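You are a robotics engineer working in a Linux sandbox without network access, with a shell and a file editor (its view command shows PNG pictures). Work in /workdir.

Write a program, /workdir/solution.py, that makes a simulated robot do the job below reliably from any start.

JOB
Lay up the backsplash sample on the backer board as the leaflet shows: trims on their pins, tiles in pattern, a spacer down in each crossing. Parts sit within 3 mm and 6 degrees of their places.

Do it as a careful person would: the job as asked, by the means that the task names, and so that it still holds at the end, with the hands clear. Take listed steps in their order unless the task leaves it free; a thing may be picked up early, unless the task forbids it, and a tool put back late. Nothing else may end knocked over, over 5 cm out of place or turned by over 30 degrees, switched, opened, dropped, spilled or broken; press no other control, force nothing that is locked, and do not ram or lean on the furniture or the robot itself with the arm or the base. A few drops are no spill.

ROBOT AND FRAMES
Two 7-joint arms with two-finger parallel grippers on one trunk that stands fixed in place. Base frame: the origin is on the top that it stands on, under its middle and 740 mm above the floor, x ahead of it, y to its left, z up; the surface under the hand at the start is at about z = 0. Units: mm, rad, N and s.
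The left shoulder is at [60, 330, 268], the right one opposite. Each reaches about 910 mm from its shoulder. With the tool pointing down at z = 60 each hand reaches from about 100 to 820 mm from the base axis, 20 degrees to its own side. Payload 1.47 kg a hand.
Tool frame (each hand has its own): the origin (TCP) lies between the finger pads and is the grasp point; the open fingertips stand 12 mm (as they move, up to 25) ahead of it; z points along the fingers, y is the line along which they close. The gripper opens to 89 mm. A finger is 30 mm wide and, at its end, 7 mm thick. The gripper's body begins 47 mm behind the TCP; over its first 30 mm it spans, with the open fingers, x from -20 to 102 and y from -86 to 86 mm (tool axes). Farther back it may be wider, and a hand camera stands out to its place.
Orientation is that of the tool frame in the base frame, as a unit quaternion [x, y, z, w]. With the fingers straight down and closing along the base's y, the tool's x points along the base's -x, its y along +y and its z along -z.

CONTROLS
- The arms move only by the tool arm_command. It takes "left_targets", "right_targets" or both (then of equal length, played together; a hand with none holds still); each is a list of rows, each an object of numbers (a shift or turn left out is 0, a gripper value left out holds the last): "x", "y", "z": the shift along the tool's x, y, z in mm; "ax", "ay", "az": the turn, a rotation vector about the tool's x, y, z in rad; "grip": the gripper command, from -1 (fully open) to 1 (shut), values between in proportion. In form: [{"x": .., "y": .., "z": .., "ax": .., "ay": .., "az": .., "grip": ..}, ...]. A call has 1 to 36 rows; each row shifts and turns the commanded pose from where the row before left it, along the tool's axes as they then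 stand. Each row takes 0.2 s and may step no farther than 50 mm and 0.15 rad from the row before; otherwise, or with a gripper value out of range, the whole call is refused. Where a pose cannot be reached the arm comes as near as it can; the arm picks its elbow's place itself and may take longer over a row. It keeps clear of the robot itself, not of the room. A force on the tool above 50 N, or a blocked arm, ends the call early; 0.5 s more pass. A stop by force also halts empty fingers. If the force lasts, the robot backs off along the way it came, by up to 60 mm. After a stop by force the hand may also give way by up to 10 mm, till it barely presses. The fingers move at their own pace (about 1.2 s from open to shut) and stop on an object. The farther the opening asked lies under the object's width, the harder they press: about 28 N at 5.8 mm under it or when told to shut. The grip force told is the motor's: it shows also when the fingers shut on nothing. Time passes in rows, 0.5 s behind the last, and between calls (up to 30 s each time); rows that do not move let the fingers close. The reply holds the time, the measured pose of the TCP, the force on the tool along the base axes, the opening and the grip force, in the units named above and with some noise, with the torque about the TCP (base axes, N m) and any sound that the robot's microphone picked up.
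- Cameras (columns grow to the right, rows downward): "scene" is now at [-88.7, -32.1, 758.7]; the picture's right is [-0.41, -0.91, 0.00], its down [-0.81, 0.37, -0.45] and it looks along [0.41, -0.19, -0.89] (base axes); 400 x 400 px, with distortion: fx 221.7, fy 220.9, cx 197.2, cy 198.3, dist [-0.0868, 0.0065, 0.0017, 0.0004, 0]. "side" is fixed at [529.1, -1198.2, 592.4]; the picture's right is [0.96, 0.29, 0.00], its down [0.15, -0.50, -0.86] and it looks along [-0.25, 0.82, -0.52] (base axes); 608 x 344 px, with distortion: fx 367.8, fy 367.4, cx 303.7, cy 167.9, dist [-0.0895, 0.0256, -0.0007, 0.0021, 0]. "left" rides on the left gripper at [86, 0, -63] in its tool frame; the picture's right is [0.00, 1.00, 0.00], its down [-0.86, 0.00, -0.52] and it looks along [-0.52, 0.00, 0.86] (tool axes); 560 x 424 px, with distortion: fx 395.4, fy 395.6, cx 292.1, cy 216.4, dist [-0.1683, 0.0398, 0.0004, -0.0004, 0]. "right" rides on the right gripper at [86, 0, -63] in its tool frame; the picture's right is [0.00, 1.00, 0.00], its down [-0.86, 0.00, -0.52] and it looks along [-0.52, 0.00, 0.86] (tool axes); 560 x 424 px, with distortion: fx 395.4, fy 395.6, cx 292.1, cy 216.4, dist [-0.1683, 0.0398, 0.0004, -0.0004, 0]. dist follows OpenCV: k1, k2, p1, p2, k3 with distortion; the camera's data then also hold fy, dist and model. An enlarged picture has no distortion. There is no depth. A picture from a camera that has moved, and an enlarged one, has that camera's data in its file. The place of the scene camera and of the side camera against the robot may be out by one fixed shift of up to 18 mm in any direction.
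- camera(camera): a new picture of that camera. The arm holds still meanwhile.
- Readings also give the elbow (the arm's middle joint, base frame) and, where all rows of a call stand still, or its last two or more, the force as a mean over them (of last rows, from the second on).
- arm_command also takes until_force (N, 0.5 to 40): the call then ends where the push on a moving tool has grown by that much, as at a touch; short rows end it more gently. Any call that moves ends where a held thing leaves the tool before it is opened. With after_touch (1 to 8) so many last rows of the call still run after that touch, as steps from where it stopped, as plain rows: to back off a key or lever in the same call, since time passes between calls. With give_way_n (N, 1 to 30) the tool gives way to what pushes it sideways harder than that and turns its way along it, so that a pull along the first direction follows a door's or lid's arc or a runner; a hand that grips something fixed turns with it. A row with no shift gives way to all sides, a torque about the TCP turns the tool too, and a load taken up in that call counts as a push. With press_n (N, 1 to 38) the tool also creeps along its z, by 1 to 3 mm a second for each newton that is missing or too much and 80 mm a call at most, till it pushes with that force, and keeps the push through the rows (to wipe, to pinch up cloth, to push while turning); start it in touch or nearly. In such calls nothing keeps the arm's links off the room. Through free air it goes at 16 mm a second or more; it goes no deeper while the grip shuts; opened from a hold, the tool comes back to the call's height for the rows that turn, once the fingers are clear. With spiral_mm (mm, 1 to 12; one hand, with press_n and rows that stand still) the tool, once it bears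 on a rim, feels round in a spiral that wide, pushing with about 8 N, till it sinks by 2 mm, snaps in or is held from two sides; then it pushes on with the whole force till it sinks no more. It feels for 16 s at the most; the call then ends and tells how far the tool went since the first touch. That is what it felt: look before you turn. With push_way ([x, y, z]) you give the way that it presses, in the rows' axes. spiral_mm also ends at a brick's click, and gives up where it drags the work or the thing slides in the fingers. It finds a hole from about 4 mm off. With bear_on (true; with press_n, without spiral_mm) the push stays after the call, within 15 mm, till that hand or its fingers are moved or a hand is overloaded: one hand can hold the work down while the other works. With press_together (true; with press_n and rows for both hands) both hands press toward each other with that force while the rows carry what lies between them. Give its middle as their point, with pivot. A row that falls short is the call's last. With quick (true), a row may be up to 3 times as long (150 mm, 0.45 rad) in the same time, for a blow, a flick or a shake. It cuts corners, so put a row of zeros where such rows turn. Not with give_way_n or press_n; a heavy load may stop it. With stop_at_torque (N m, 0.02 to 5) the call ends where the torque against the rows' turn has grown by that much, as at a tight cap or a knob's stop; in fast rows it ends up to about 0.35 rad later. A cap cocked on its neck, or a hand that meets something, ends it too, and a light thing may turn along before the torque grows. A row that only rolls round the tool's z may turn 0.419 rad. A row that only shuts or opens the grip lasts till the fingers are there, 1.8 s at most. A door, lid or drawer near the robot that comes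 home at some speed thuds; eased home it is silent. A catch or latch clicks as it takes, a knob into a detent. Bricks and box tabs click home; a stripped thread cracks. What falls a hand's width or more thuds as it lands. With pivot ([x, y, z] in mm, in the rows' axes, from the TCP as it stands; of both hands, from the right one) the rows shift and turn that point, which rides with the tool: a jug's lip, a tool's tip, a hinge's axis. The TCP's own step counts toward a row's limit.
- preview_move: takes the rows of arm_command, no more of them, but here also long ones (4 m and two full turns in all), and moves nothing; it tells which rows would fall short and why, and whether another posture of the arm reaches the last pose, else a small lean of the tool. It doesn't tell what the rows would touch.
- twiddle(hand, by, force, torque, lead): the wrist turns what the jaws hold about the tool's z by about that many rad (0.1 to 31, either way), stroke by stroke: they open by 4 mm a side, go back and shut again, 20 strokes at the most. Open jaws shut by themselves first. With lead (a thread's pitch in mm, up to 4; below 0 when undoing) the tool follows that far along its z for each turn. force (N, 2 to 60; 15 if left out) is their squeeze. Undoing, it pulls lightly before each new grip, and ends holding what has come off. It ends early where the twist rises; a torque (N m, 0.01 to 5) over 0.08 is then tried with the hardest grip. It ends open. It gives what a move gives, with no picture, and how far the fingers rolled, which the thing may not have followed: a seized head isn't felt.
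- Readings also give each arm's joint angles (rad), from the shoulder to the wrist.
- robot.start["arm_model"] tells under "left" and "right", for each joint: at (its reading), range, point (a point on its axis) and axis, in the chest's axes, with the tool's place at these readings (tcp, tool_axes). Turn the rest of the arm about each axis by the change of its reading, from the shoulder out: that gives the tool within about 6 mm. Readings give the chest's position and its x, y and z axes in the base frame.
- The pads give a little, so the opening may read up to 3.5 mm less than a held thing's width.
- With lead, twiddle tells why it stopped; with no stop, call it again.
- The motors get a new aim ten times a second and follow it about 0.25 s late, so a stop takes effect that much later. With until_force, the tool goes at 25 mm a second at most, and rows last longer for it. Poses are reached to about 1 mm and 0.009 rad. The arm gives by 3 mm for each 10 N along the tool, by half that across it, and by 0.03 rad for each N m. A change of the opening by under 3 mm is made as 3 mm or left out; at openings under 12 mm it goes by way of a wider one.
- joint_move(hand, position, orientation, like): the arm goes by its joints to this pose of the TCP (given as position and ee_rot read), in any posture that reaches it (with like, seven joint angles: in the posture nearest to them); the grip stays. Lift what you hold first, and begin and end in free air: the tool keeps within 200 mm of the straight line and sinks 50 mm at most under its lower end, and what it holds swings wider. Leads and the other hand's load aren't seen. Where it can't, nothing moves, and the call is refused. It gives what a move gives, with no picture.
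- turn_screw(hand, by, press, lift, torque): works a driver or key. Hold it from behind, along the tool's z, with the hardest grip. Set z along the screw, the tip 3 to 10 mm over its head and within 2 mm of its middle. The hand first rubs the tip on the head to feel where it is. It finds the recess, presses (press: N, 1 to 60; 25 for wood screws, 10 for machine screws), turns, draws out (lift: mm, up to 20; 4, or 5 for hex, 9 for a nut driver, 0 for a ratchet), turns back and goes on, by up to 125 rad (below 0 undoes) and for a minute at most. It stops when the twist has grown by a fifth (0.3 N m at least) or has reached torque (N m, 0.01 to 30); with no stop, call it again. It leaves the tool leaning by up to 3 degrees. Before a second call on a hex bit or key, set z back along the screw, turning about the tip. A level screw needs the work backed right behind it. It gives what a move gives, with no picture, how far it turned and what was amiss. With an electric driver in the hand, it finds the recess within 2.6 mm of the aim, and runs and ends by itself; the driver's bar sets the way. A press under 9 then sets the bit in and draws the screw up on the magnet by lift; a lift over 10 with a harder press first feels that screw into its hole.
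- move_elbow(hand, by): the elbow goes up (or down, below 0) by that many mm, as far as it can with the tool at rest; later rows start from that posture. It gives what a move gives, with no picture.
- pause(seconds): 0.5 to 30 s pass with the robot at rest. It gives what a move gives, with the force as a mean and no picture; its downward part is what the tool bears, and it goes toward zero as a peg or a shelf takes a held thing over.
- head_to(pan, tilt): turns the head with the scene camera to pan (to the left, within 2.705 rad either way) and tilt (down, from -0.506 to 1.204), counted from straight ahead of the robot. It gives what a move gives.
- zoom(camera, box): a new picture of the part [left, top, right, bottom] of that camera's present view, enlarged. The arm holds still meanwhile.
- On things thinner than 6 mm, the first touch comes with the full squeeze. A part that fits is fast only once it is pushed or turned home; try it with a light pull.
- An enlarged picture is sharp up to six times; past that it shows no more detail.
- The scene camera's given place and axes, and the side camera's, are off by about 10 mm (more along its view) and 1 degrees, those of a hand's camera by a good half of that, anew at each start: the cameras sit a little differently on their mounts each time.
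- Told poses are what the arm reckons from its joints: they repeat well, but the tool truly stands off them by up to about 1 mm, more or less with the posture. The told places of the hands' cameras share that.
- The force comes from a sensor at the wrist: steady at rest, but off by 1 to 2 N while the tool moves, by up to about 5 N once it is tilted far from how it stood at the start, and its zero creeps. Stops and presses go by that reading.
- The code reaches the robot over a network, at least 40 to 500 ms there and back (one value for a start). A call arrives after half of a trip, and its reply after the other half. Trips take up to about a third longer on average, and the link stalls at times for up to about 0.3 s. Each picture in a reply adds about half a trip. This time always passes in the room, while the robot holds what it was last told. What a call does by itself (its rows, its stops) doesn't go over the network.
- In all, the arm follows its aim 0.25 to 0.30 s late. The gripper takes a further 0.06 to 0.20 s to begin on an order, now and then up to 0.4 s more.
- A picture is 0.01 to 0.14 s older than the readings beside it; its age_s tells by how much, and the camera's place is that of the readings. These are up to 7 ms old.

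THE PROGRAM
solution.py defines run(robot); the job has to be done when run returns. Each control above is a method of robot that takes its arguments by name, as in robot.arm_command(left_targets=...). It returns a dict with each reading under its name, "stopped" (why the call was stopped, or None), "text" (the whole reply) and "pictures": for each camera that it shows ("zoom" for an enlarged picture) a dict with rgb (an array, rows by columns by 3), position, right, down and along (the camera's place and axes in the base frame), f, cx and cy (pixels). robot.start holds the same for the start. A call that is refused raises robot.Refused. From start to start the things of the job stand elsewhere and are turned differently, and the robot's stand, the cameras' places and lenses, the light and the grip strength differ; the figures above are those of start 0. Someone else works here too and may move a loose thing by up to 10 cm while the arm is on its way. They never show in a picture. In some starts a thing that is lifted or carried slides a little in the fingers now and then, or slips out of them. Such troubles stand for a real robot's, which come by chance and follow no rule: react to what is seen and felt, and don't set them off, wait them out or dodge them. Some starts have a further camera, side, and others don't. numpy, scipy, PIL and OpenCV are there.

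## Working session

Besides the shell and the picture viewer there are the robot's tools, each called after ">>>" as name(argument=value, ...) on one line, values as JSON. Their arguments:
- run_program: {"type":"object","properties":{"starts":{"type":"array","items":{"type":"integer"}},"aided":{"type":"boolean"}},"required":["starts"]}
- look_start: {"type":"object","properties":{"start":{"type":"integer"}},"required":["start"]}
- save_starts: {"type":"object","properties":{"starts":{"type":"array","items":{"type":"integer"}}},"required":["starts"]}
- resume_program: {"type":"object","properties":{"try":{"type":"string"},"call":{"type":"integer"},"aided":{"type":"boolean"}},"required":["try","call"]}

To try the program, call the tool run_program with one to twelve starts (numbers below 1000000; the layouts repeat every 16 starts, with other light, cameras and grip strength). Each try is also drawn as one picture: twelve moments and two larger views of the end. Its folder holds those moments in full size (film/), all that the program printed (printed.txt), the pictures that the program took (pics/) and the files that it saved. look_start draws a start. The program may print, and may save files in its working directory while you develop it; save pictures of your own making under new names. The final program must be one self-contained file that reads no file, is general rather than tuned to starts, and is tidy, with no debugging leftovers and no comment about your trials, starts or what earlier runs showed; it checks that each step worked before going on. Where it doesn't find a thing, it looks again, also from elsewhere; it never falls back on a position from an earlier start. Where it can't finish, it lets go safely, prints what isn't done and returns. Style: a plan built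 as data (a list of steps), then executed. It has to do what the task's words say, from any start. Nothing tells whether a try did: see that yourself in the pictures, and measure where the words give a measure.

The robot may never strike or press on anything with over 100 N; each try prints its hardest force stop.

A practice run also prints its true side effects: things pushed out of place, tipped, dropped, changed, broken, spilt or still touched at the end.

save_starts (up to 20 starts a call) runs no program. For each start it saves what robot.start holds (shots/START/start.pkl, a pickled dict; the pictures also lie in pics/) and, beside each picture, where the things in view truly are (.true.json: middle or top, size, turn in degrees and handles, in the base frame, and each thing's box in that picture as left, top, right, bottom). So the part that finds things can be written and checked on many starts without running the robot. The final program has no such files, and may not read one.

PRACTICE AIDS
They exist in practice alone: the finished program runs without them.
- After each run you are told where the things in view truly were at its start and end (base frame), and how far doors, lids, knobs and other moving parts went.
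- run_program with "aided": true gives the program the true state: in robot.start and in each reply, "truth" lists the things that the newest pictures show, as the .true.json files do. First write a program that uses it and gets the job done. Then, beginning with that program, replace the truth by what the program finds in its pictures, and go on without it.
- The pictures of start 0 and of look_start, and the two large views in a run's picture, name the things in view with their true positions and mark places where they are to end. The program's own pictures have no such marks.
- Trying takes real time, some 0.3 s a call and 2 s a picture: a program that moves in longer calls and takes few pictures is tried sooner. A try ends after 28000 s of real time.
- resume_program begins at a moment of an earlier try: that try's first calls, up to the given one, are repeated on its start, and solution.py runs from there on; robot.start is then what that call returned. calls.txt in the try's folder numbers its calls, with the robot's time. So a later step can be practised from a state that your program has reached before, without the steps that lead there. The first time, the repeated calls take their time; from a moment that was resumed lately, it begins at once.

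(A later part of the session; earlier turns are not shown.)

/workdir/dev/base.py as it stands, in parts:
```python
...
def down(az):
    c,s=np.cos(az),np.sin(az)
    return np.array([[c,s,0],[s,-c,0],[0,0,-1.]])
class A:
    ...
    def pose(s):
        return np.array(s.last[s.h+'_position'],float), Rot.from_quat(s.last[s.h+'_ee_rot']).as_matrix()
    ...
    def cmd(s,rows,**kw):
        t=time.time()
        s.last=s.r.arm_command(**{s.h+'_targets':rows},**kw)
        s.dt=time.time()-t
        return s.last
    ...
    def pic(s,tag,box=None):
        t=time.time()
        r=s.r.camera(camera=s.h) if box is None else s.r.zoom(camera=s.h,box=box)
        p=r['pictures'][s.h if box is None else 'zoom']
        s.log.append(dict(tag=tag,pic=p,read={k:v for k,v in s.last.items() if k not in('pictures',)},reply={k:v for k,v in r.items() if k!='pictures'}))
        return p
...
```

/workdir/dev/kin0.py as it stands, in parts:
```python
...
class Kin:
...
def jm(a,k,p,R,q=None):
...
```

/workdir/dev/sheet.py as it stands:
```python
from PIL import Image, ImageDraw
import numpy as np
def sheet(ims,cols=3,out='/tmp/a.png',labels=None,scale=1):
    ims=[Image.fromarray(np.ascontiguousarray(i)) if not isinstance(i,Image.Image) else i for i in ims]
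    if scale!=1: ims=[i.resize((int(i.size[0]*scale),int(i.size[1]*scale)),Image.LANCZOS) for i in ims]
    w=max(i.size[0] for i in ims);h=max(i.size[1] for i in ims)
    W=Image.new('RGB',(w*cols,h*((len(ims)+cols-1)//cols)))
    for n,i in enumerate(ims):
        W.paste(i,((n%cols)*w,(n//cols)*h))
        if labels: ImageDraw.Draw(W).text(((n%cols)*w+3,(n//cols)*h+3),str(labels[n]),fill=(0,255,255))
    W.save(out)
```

>>> run_program(starts=[0])

```text
start 0: the program ran to its end; ended at 182 s after 112 calls; force stops 0; side effects: none; picture: runs/006_start0/film.png
truly, at the start (base frame, mm): backer board middle [301.0, -274.0, 11.0], turned -91.0 degrees; edge trim middle [466.0, -729.0, 6.0], turned 75.0 degrees; edge trim middle [390.0, -641.0, 6.0], turned -98.0 degrees; wall tile middle [197.0, -677.0, 5.0], turned 45.0 degrees; wall tile middle [565.0, 188.0, 5.0], turned 39.0 degrees; wall tile middle [299.0, 120.0, 5.0], turned -84.0 degrees; wall tile middle [505.0, 5.0, 5.0], turned -139.0 degrees; wall tile middle [297.0, -14.0, 5.0], turned -99.0 degrees; wall tile middle [383.0, 140.0, 5.0], turned -82.0 degrees; liner tile middle [409.0, -542.0, 5.0], turned -86.0 degrees; liner tile middle [59.0, -472.0, 5.0], turned 44.0 degrees; liner tile middle [299.0, -547.0, 5.0], turned 150.0 degrees; wall tile middle [152.0, 182.0, 5.0], turned 108.0 degrees; wall tile middle [386.0, -1.0, 5.0], turned -106.0 degrees; wall tile middle [116.0, -33.0, 5.0], turned 180.0 degrees; cross spacer middle [115.0, -120.0, 14.0], turned 1.0 degrees
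truly, at the end (base frame, mm): backer board middle [301.0, -274.0, 11.0], turned -91.0 degrees; edge trim middle [466.0, -729.0, 6.0], turned 75.0 degrees; edge trim middle [370.0, -449.0, 27.0], turned -92.0 degrees; wall tile middle [229.0, -381.0, 17.0], turned 89.0 degrees; wall tile middle [565.0, 188.0, 5.0], turned 39.0 degrees; wall tile middle [299.0, 120.0, 5.0], turned -84.0 degrees; wall tile middle [505.0, 5.0, 5.0], turned -139.0 degrees; wall tile middle [297.0, -14.0, 5.0], turned -99.0 degrees; wall tile middle [383.0, 140.0, 5.0], turned -82.0 degrees; liner tile middle [409.0, -542.0, 5.0], turned -86.0 degrees; liner tile middle [59.0, -472.0, 5.0], turned 44.0 degrees; liner tile middle [290.0, -381.0, 17.0], turned 88.0 degrees; wall tile middle [152.0, 182.0, 5.0], turned 108.0 degrees; wall tile middle [386.0, -1.0, 5.0], turned -106.0 degrees; wall tile middle [116.0, -33.0, 5.0], turned 180.0 degrees; cross spacer middle [257.0, -326.0, 27.0], turned -1.0 degrees
1, -0.2, 0.0]
go right [ 274.5 -381.7   52. ] err [-0.53 -0.48 -0.5 ] [-0.08  0.24  0.14] None t 147.2 real 1.22 [] [-0.527, -0.553, 0.429, 3.096, 0.396, 0.599, 1.101] 4.3 [0.3, -0.2, -0.1]
touch [ 274.4 -382.2   46.1] 0.0 6.0 [0.1, -0.3, -0.2] [0.04, 0.0, 0.01] stopped in row 2 (right hand): the force on the tool changed by as much as was asked; the commanded pose now lies on the row's line, as far along as the tool got 148.8
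drag [ 294.4 -382.4   46.2] 3.9 0.7 [-4.0, 0.1, 9.2] [0.02, 0.09, -0.03] None 151.9
drag [ 294.9 -382.5   46.1] 3.1 0.0 [-1.0, -0.1, 4.2] [0.02, 0.02, 0.01] None 155.0
go right [ 298.5 -382.3  110. ] err [-0.42  0.25 -0.9 ] [0.   0.   0.46] None t 157.6 real 1.96 [] [-0.55, -0.689, 0.396, 2.962, 0.33, 0.855, 1.126] 3.9 [0.0, -0.2, -0.2]
jm right [ 215. -120.  110.] err [-0.1  0.  -0.4] [-0.11 -0.04  0.05] None t 161.2 real 2.03 want [ 0.93 -0.56  0.    2.92 -0.    0.79  0.13] got [0.916, -0.564, 0.023, 2.92, 0.016, 0.785, 0.122]
go right [ 115. -120.   90.] err [ 0.  -0.4  0.7] [ 0.04 -0.11 -0.1 ] None t 164.5 real 1.00 [] [1.154, -0.756, 0.222, 3.079, 0.206, 0.817, 0.372] 30.0 [0.0, -0.3, -0.1]
go right [ 115. -120.   37.] err [-0.2 -0.2 -0.2] [-0.13  0.32  0.05] None t 165.9 real 0.88 [] [1.159, -0.466, 0.246, 3.126, 0.246, 0.485, 0.358] 30.0 [-0.2, -0.1, 0.1]
grasp [ 114.8 -120.2   36.8] 14.0 23.3 [-0.1, -0.1, 0.0] [0.02, -0.01, 0.01] None 168.3
go right [ 115. -120.   80.] err [0.  1.1 0.5] [0.06 0.15 0.01] None t 169.8 real 1.42 [] [1.152, -0.703, 0.229, 3.087, 0.222, 0.756, 0.363] 14.0 [-0.2, 0.1, -0.4]
go right [ 215. -120.   80.] err [ 0.4 -0.8 -0.7] [0.02 0.26 0.01] None t 171.4 real 1.41 [] [0.883, -0.456, 0.058, 2.955, 0.049, 0.646, 0.093] 14.0 [-0.2, 0.0, -0.1]
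go right [ 256.7 -327.3   80. ] err [-0.64 -0.19  0.  ] [ 0.17 -0.43  0.07] None t 173.8 real 2.03 [] [0.316, -0.904, -0.476, 3.149, -0.48, 0.892, -0.445] 14.0 [0.0, 0.0, -0.1]
go right [ 256.7 -327.3   61. ] err [-0.34  1.11  0.2 ] [-0.13  0.32  0.07] None t 175.0 real 1.04 [] [0.319, -0.78, -0.497, 3.159, -0.506, 0.77, -0.431] 14.0 [-0.2, -0.1, -0.1]
down [ 257.4 -326.1   49.3] 14.0 23.9 [0.1, -0.1, 0.5] [0.04, 0.0, 0.01] stopped in row 2 (right hand): the force on the tool changed by as much as was asked; the commanded pose now lies on the row's line, as far along as the tool got 177.6
go right [ 256.7 -327.3  110. ] err [-0.64 -0.29  0.5 ] [-0.08 -0.4  -0.04] None t 181.5 real 1.02 [] [0.421, -1.049, -0.527, 3.087, -0.517, 1.091, -0.372] 23.8 [0.0, -0.2, -0.2]
```

```bash
cd /workdir; grep -v '^go\|^jm' runs/006_start0/printed.txt | cut -c1-200; cat > /tmp/t.py <<'EOF'
import sys; sys.path.insert(0,'/workdir/dev')
from sheet import *
import pickle
log=pickle.load(open('/workdir/runs/006_start0/log.pkl','rb'))
L=[(i,l['tag']) for i,l in enumerate(log)]
sheet([l['pic']['rgb'] for l in log[:12]],labels=L)
sheet([l['pic']['rgb'] for l in log[12:24]],labels=L[12:],out='/tmp/b.png')
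sheet([l['pic']['rgb'] for l in log[24:]],labels=L[24:],out='/tmp/c.png')
EOF
python3 /tmp/t.py
```

```text
grasp [ 389.9 -641.2   27.8] 16.0 27.1 [0.1, 0.0, -0.1] [0.0, 0.01, 0.02] None 10.6
lift [ 389.9 -640.5   75.2] 16.0 28.1 [-0.4, 0.0, -0.7] [0.0, 0.0, 0.0] None 12.1
down [ 299.4 -443.7   42.7] 16.0 27.5 [0.0, -0.1, -0.5] [0.01, 0.02, 0.0] stopped in row 2 (right hand): the force on the tool changed by as much as was asked; the commanded pose now lies on the row's
spiral [ 303.3 -445.2   41.2] 16.0 27.4 [1.8, 1.4, 6.3] [0.04, 0.21, -0.05] None 36.4
, tilt: [-0.422, 1.1]
grasp [ 197.7 -677.2   26.1] 49.9 27.0 [0.2, 0.4, 0.2] [-0.02, 0.08, -0.02] None 52.0
lift [ 196.2 -677.1   74.7] 49.9 27.4 [0.1, -0.3, -1.3] [0.03, 0.02, 0.0] None 53.4
down [ 240.  -381.    38.8] 49.9 27.2 [0.1, 0.2, 0.4] [0.08, 0.07, 0.0] stopped in row 2 (right hand): the force on the tool changed by as much as was asked; the commanded pose now lies on the row's l
open [ 240.  -381.    38.8] 54.2 0.1 [0.1, -0.1, -0.1] [0.01, 0.03, 0.0] None 63.7
shut [ 239.2 -380.7   55.2] 3.5 0.1 [0.1, -0.1, -0.2] [0.01, 0.02, 0.0] None 66.9
push [ 263.8 -380.8   40.3] 3.1 0.1 [0.4, -0.3, -0.2] [0.01, 0.01, 0.0] None 71.9
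refused [386.  -1. 110.] it found no way there; nothing moved
grasp [366.7 -44.6  35.6] 43.7 0.0 [0.1, -0.1, 0.0] [0.01, 0.02, 0.0] None 88.4
lift [366.7 -44.5  35.6] 43.7 0.1 [0.1, 0.0, -0.1] [0.0, 0.02, 0.0] None 89.6
down [ 242.  -274.1   36.4] 43.7 0.1 [-0.1, 0.1, 0.9] [0.05, 0.01, 0.02] None 95.8
open [ 241.8 -274.2   35.6] 53.4 0.1 [0.2, 0.0, 0.0] [0.0, 0.03, 0.01] None 98.9
shut [ 242.3 -272.9   55.1] 2.7 0.0 [0.2, -0.1, 0.0] [0.01, 0.03, 0.01] None 102.1
push [ 265.2 -273.1   40. ] 2.7 0.0 [0.2, -0.1, -0.1] [0.01, 0.04, 0.01] None 107.0
grasp [ 299.2 -546.9   26.9] 33.9 27.2 [0.2, -0.1, 0.2] [0.01, 0.08, 0.01] None 122.5
lift [ 298.1 -546.9   75.5] 33.9 27.3 [-0.1, -0.1, -0.9] [0.02, -0.01, 0.0] None 123.9
down [ 286.5 -381.5   39.5] 33.9 26.8 [0.2, 0.0, 0.1] [-0.02, 0.0, 0.02] stopped in row 2 (right hand): the force on the tool changed by as much as was asked; the commanded pose now lies on the row's 
open [ 286.5 -381.4   39.4] 37.8 0.1 [0.0, -0.1, 0.1] [0.01, 0.0, 0.01] None 133.5
shut [ 285.2 -381.9   55.1] 4.3 0.0 [0.1, 0.0, -0.1] [0.0, 0.01, 0.01] None 136.6
push [ 301.1 -382.7   39.8] 4.3 0.0 [0.3, -0.2, -0.2] [0.03, 0.0, 0.01] None 141.5
touch [ 274.4 -382.2   46.1] 0.0 6.0 [0.1, -0.3, -0.2] [0.04, 0.0, 0.01] stopped in row 2 (right hand): the force on the tool changed by as much as was asked; the commanded pose now lies on the row's 
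drag [ 294.4 -382.4   46.2] 3.9 0.7 [-4.0, 0.1, 9.2] [0.02, 0.09, -0.03] None 151.9
drag [ 294.9 -382.5   46.1] 3.1 0.0 [-1.0, -0.1, 4.2] [0.02, 0.02, 0.01] None 155.0
grasp [ 114.8 -120.2   36.8] 14.0 23.3 [-0.1, -0.1, 0.0] [0.02, -0.01, 0.01] None 168.3
down [ 257.4 -326.1   49.3] 14.0 23.9 [0.1, -0.1, 0.5] [0.04, 0.0, 0.01] stopped in row 2 (right hand): the force on the tool changed by as much as was asked; the commanded pose now lies on the row's 
```

View /tmp/a.png

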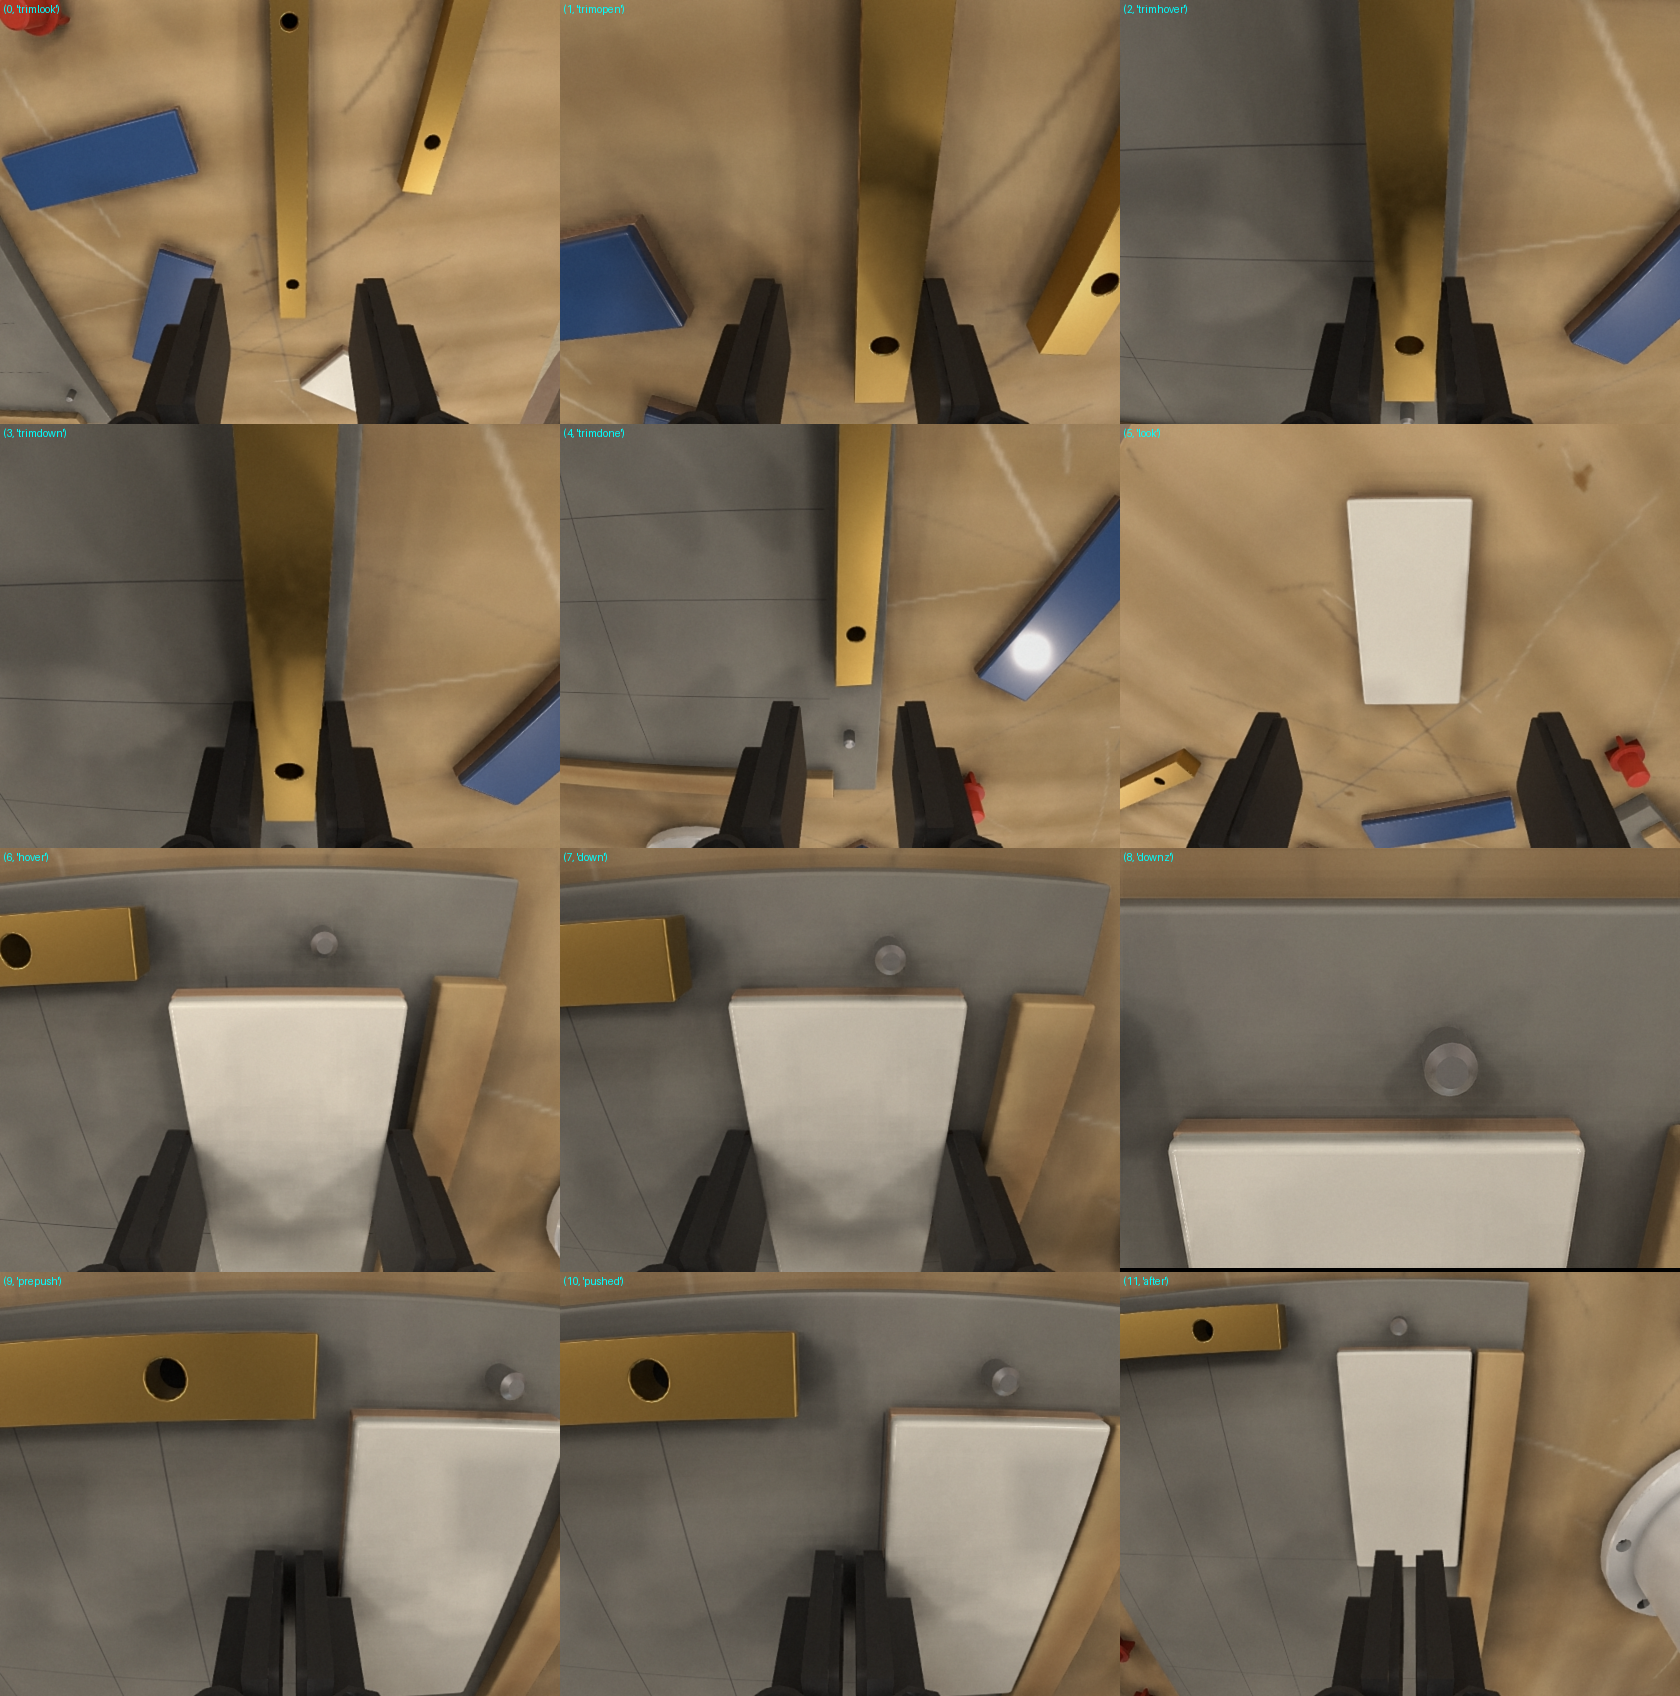

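View /tmp/b.png

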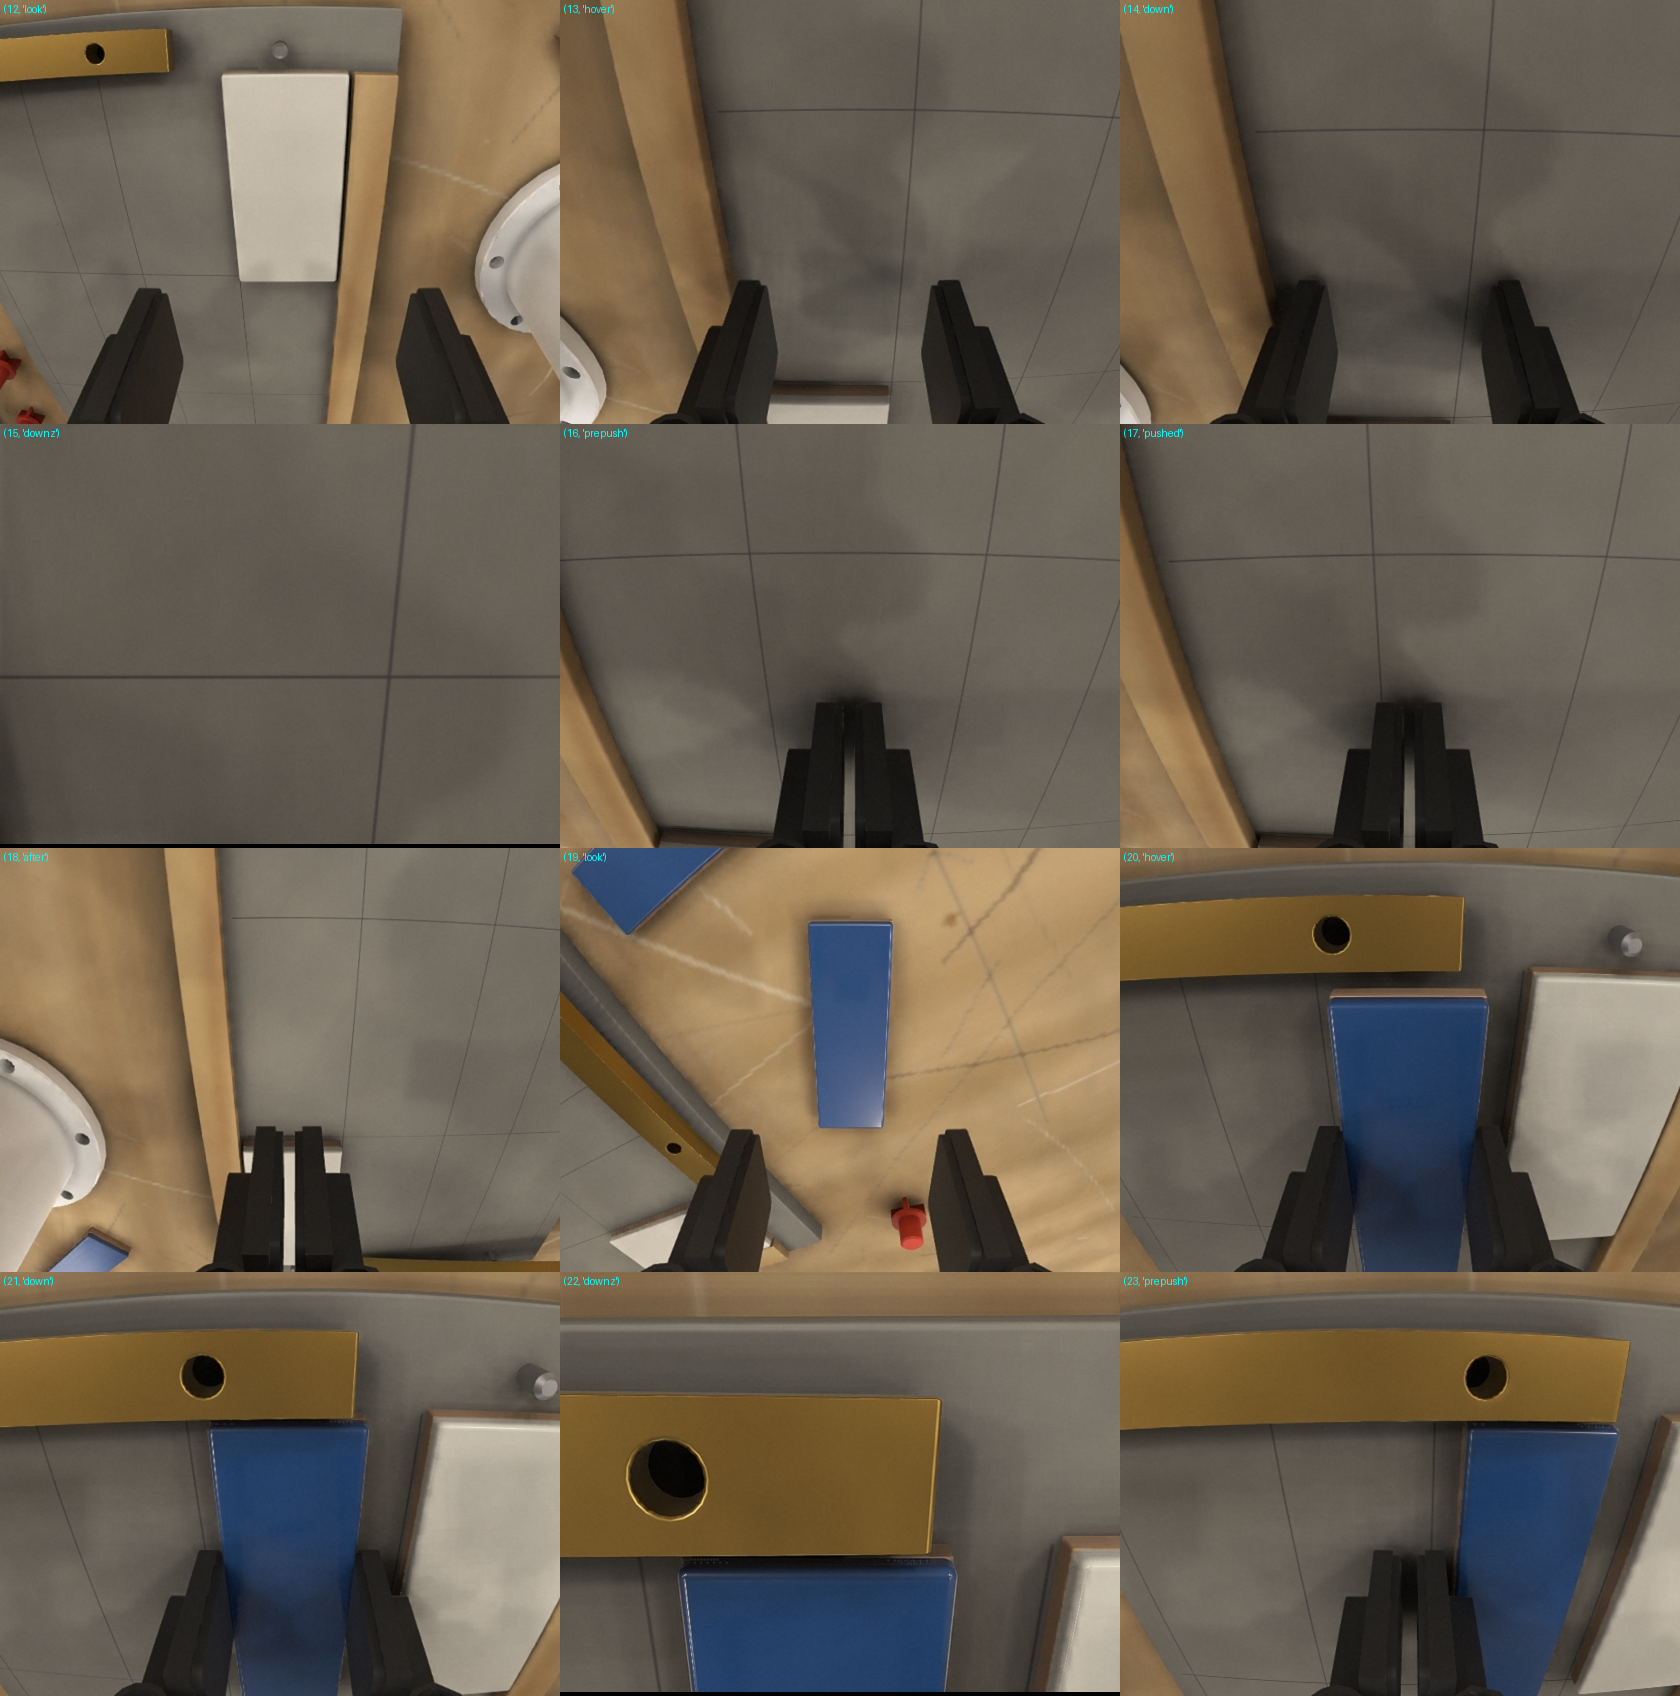

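View /tmp/c.png

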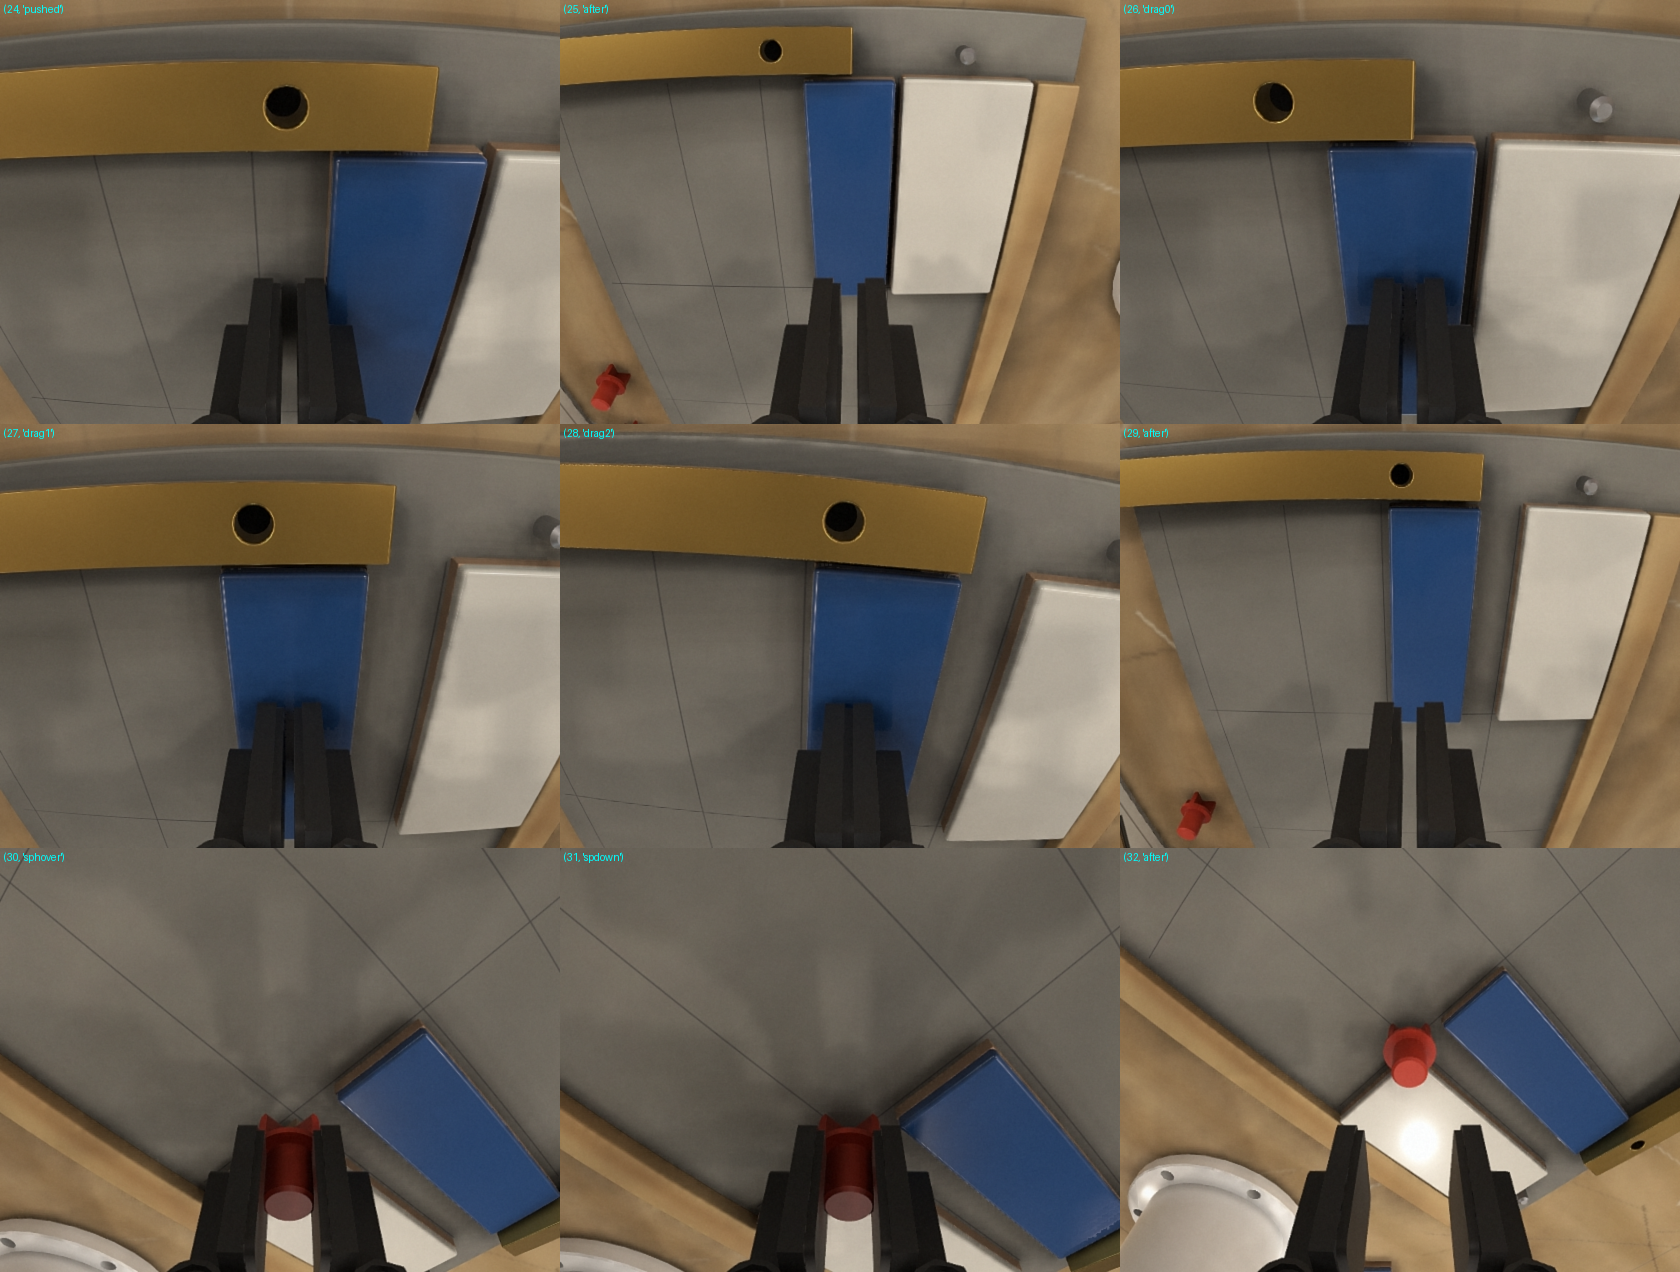

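```bash
cd /workdir && head -32 runs/006_start0/calls.txt; grep -A3 "^spiral" runs/006_start0/printed.txt | cut -c1-400
```

```text
1 3.7 s joint_move
2 5.7 s arm_command
3 6.3 s camera
4 8.1 s arm_command
5 8.6 s camera
6 10.6 s arm_command
7 12.1 s arm_command
8 14.3 s arm_command
9 15.5 s arm_command
10 16.0 s camera
11 18.0 s arm_command
12 18.5 s camera
13 36.4 s arm_command
14 38.9 s arm_command
15 40.3 s arm_command
16 40.9 s camera
17 42.3 s arm_command
18 45.5 s joint_move
19 47.4 s arm_command
20 47.9 s camera
21 49.7 s arm_command
22 52.0 s arm_command
23 53.4 s arm_command
24 56.7 s arm_command
25 57.9 s arm_command
26 58.4 s camera
27 60.9 s arm_command
28 61.4 s camera
29 62.1 s zoom
30 63.7 s arm_command
31 64.9 s arm_command
32 66.9 s arm_command
spiral [ 303.3 -445.2   41.2] 16.0 27.4 [1.8, 1.4, 6.3] [0.04, 0.21, -0.05] None 36.4
, tilt: [-0.422, 1.1]
go right [ 300.2 -443.3  110. ] err [-2.77  0.11 -2.6 ] [-0.11  0.23  0.47] None t 40.3 real 1.07 [] [-0.508, -0.546, 0.073, 2.915, 0.051, 0.775, -0.468] 26.1 [0.3, -0.2, -0.1]
go right [ 297.4 -443.2  120. ] err [ 0.4 -0.5  0.6] [ 0.12  0.11 -0.  ] None t 42.3 real 1.00 [] [-0.506, -0.579, 0.07, 2.892, 0.049, 0.833, -0.466] 26.1 [0.1, -0.1, -0.1]
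```

```bash
cd /workdir && cat dev/base.py dev/kin0.py > solution.py; cat >> solution.py <<'EOF'
def run(robot):
    np.set_printoptions(precision=2,suppress=True,linewidth=200)
    a=A(robot,'right'); k=Kin(robot.start,'right')
    D=np.radians
    R=down(D(-90))
    p=np.array([300,-330,120.])
    jm(a,k,p,R)
    rng=np.random.default_rng(0)
    steps=[[0,0,-40]]+[[-1,0,0]]*4+[[-0.4,0,0]]*3+[[10,0,0],[-8,0,0],[-1.5,0,0],[0,0,15],[0,0,-15],[0,0,-10]]+list(rng.normal(0,8,(8,3)))+list(rng.normal(0,1,(6,3)))
    for d in steps:
        d=np.array(d,float); p=p+d; e=R.T@d
        a.cmd([dict(x=e[0],y=e[1],z=e[2])])
        e1=a.pose()[0]-p
        print(d,e1,np.degrees(Rot.from_matrix(a.pose()[1]@R.T).as_rotvec()),a.last['t'],'%.2f'%a.dt)
    for i in range(3):
        t=time.time(); P=a.pic('x'); print('pic %.2f'%(time.time()-t), R.T@(P['position']-a.pose()[0]))
    a.cmd([{}]*3); print(a.pose()[0]-p)
EOF
```

```text
(no output)
```

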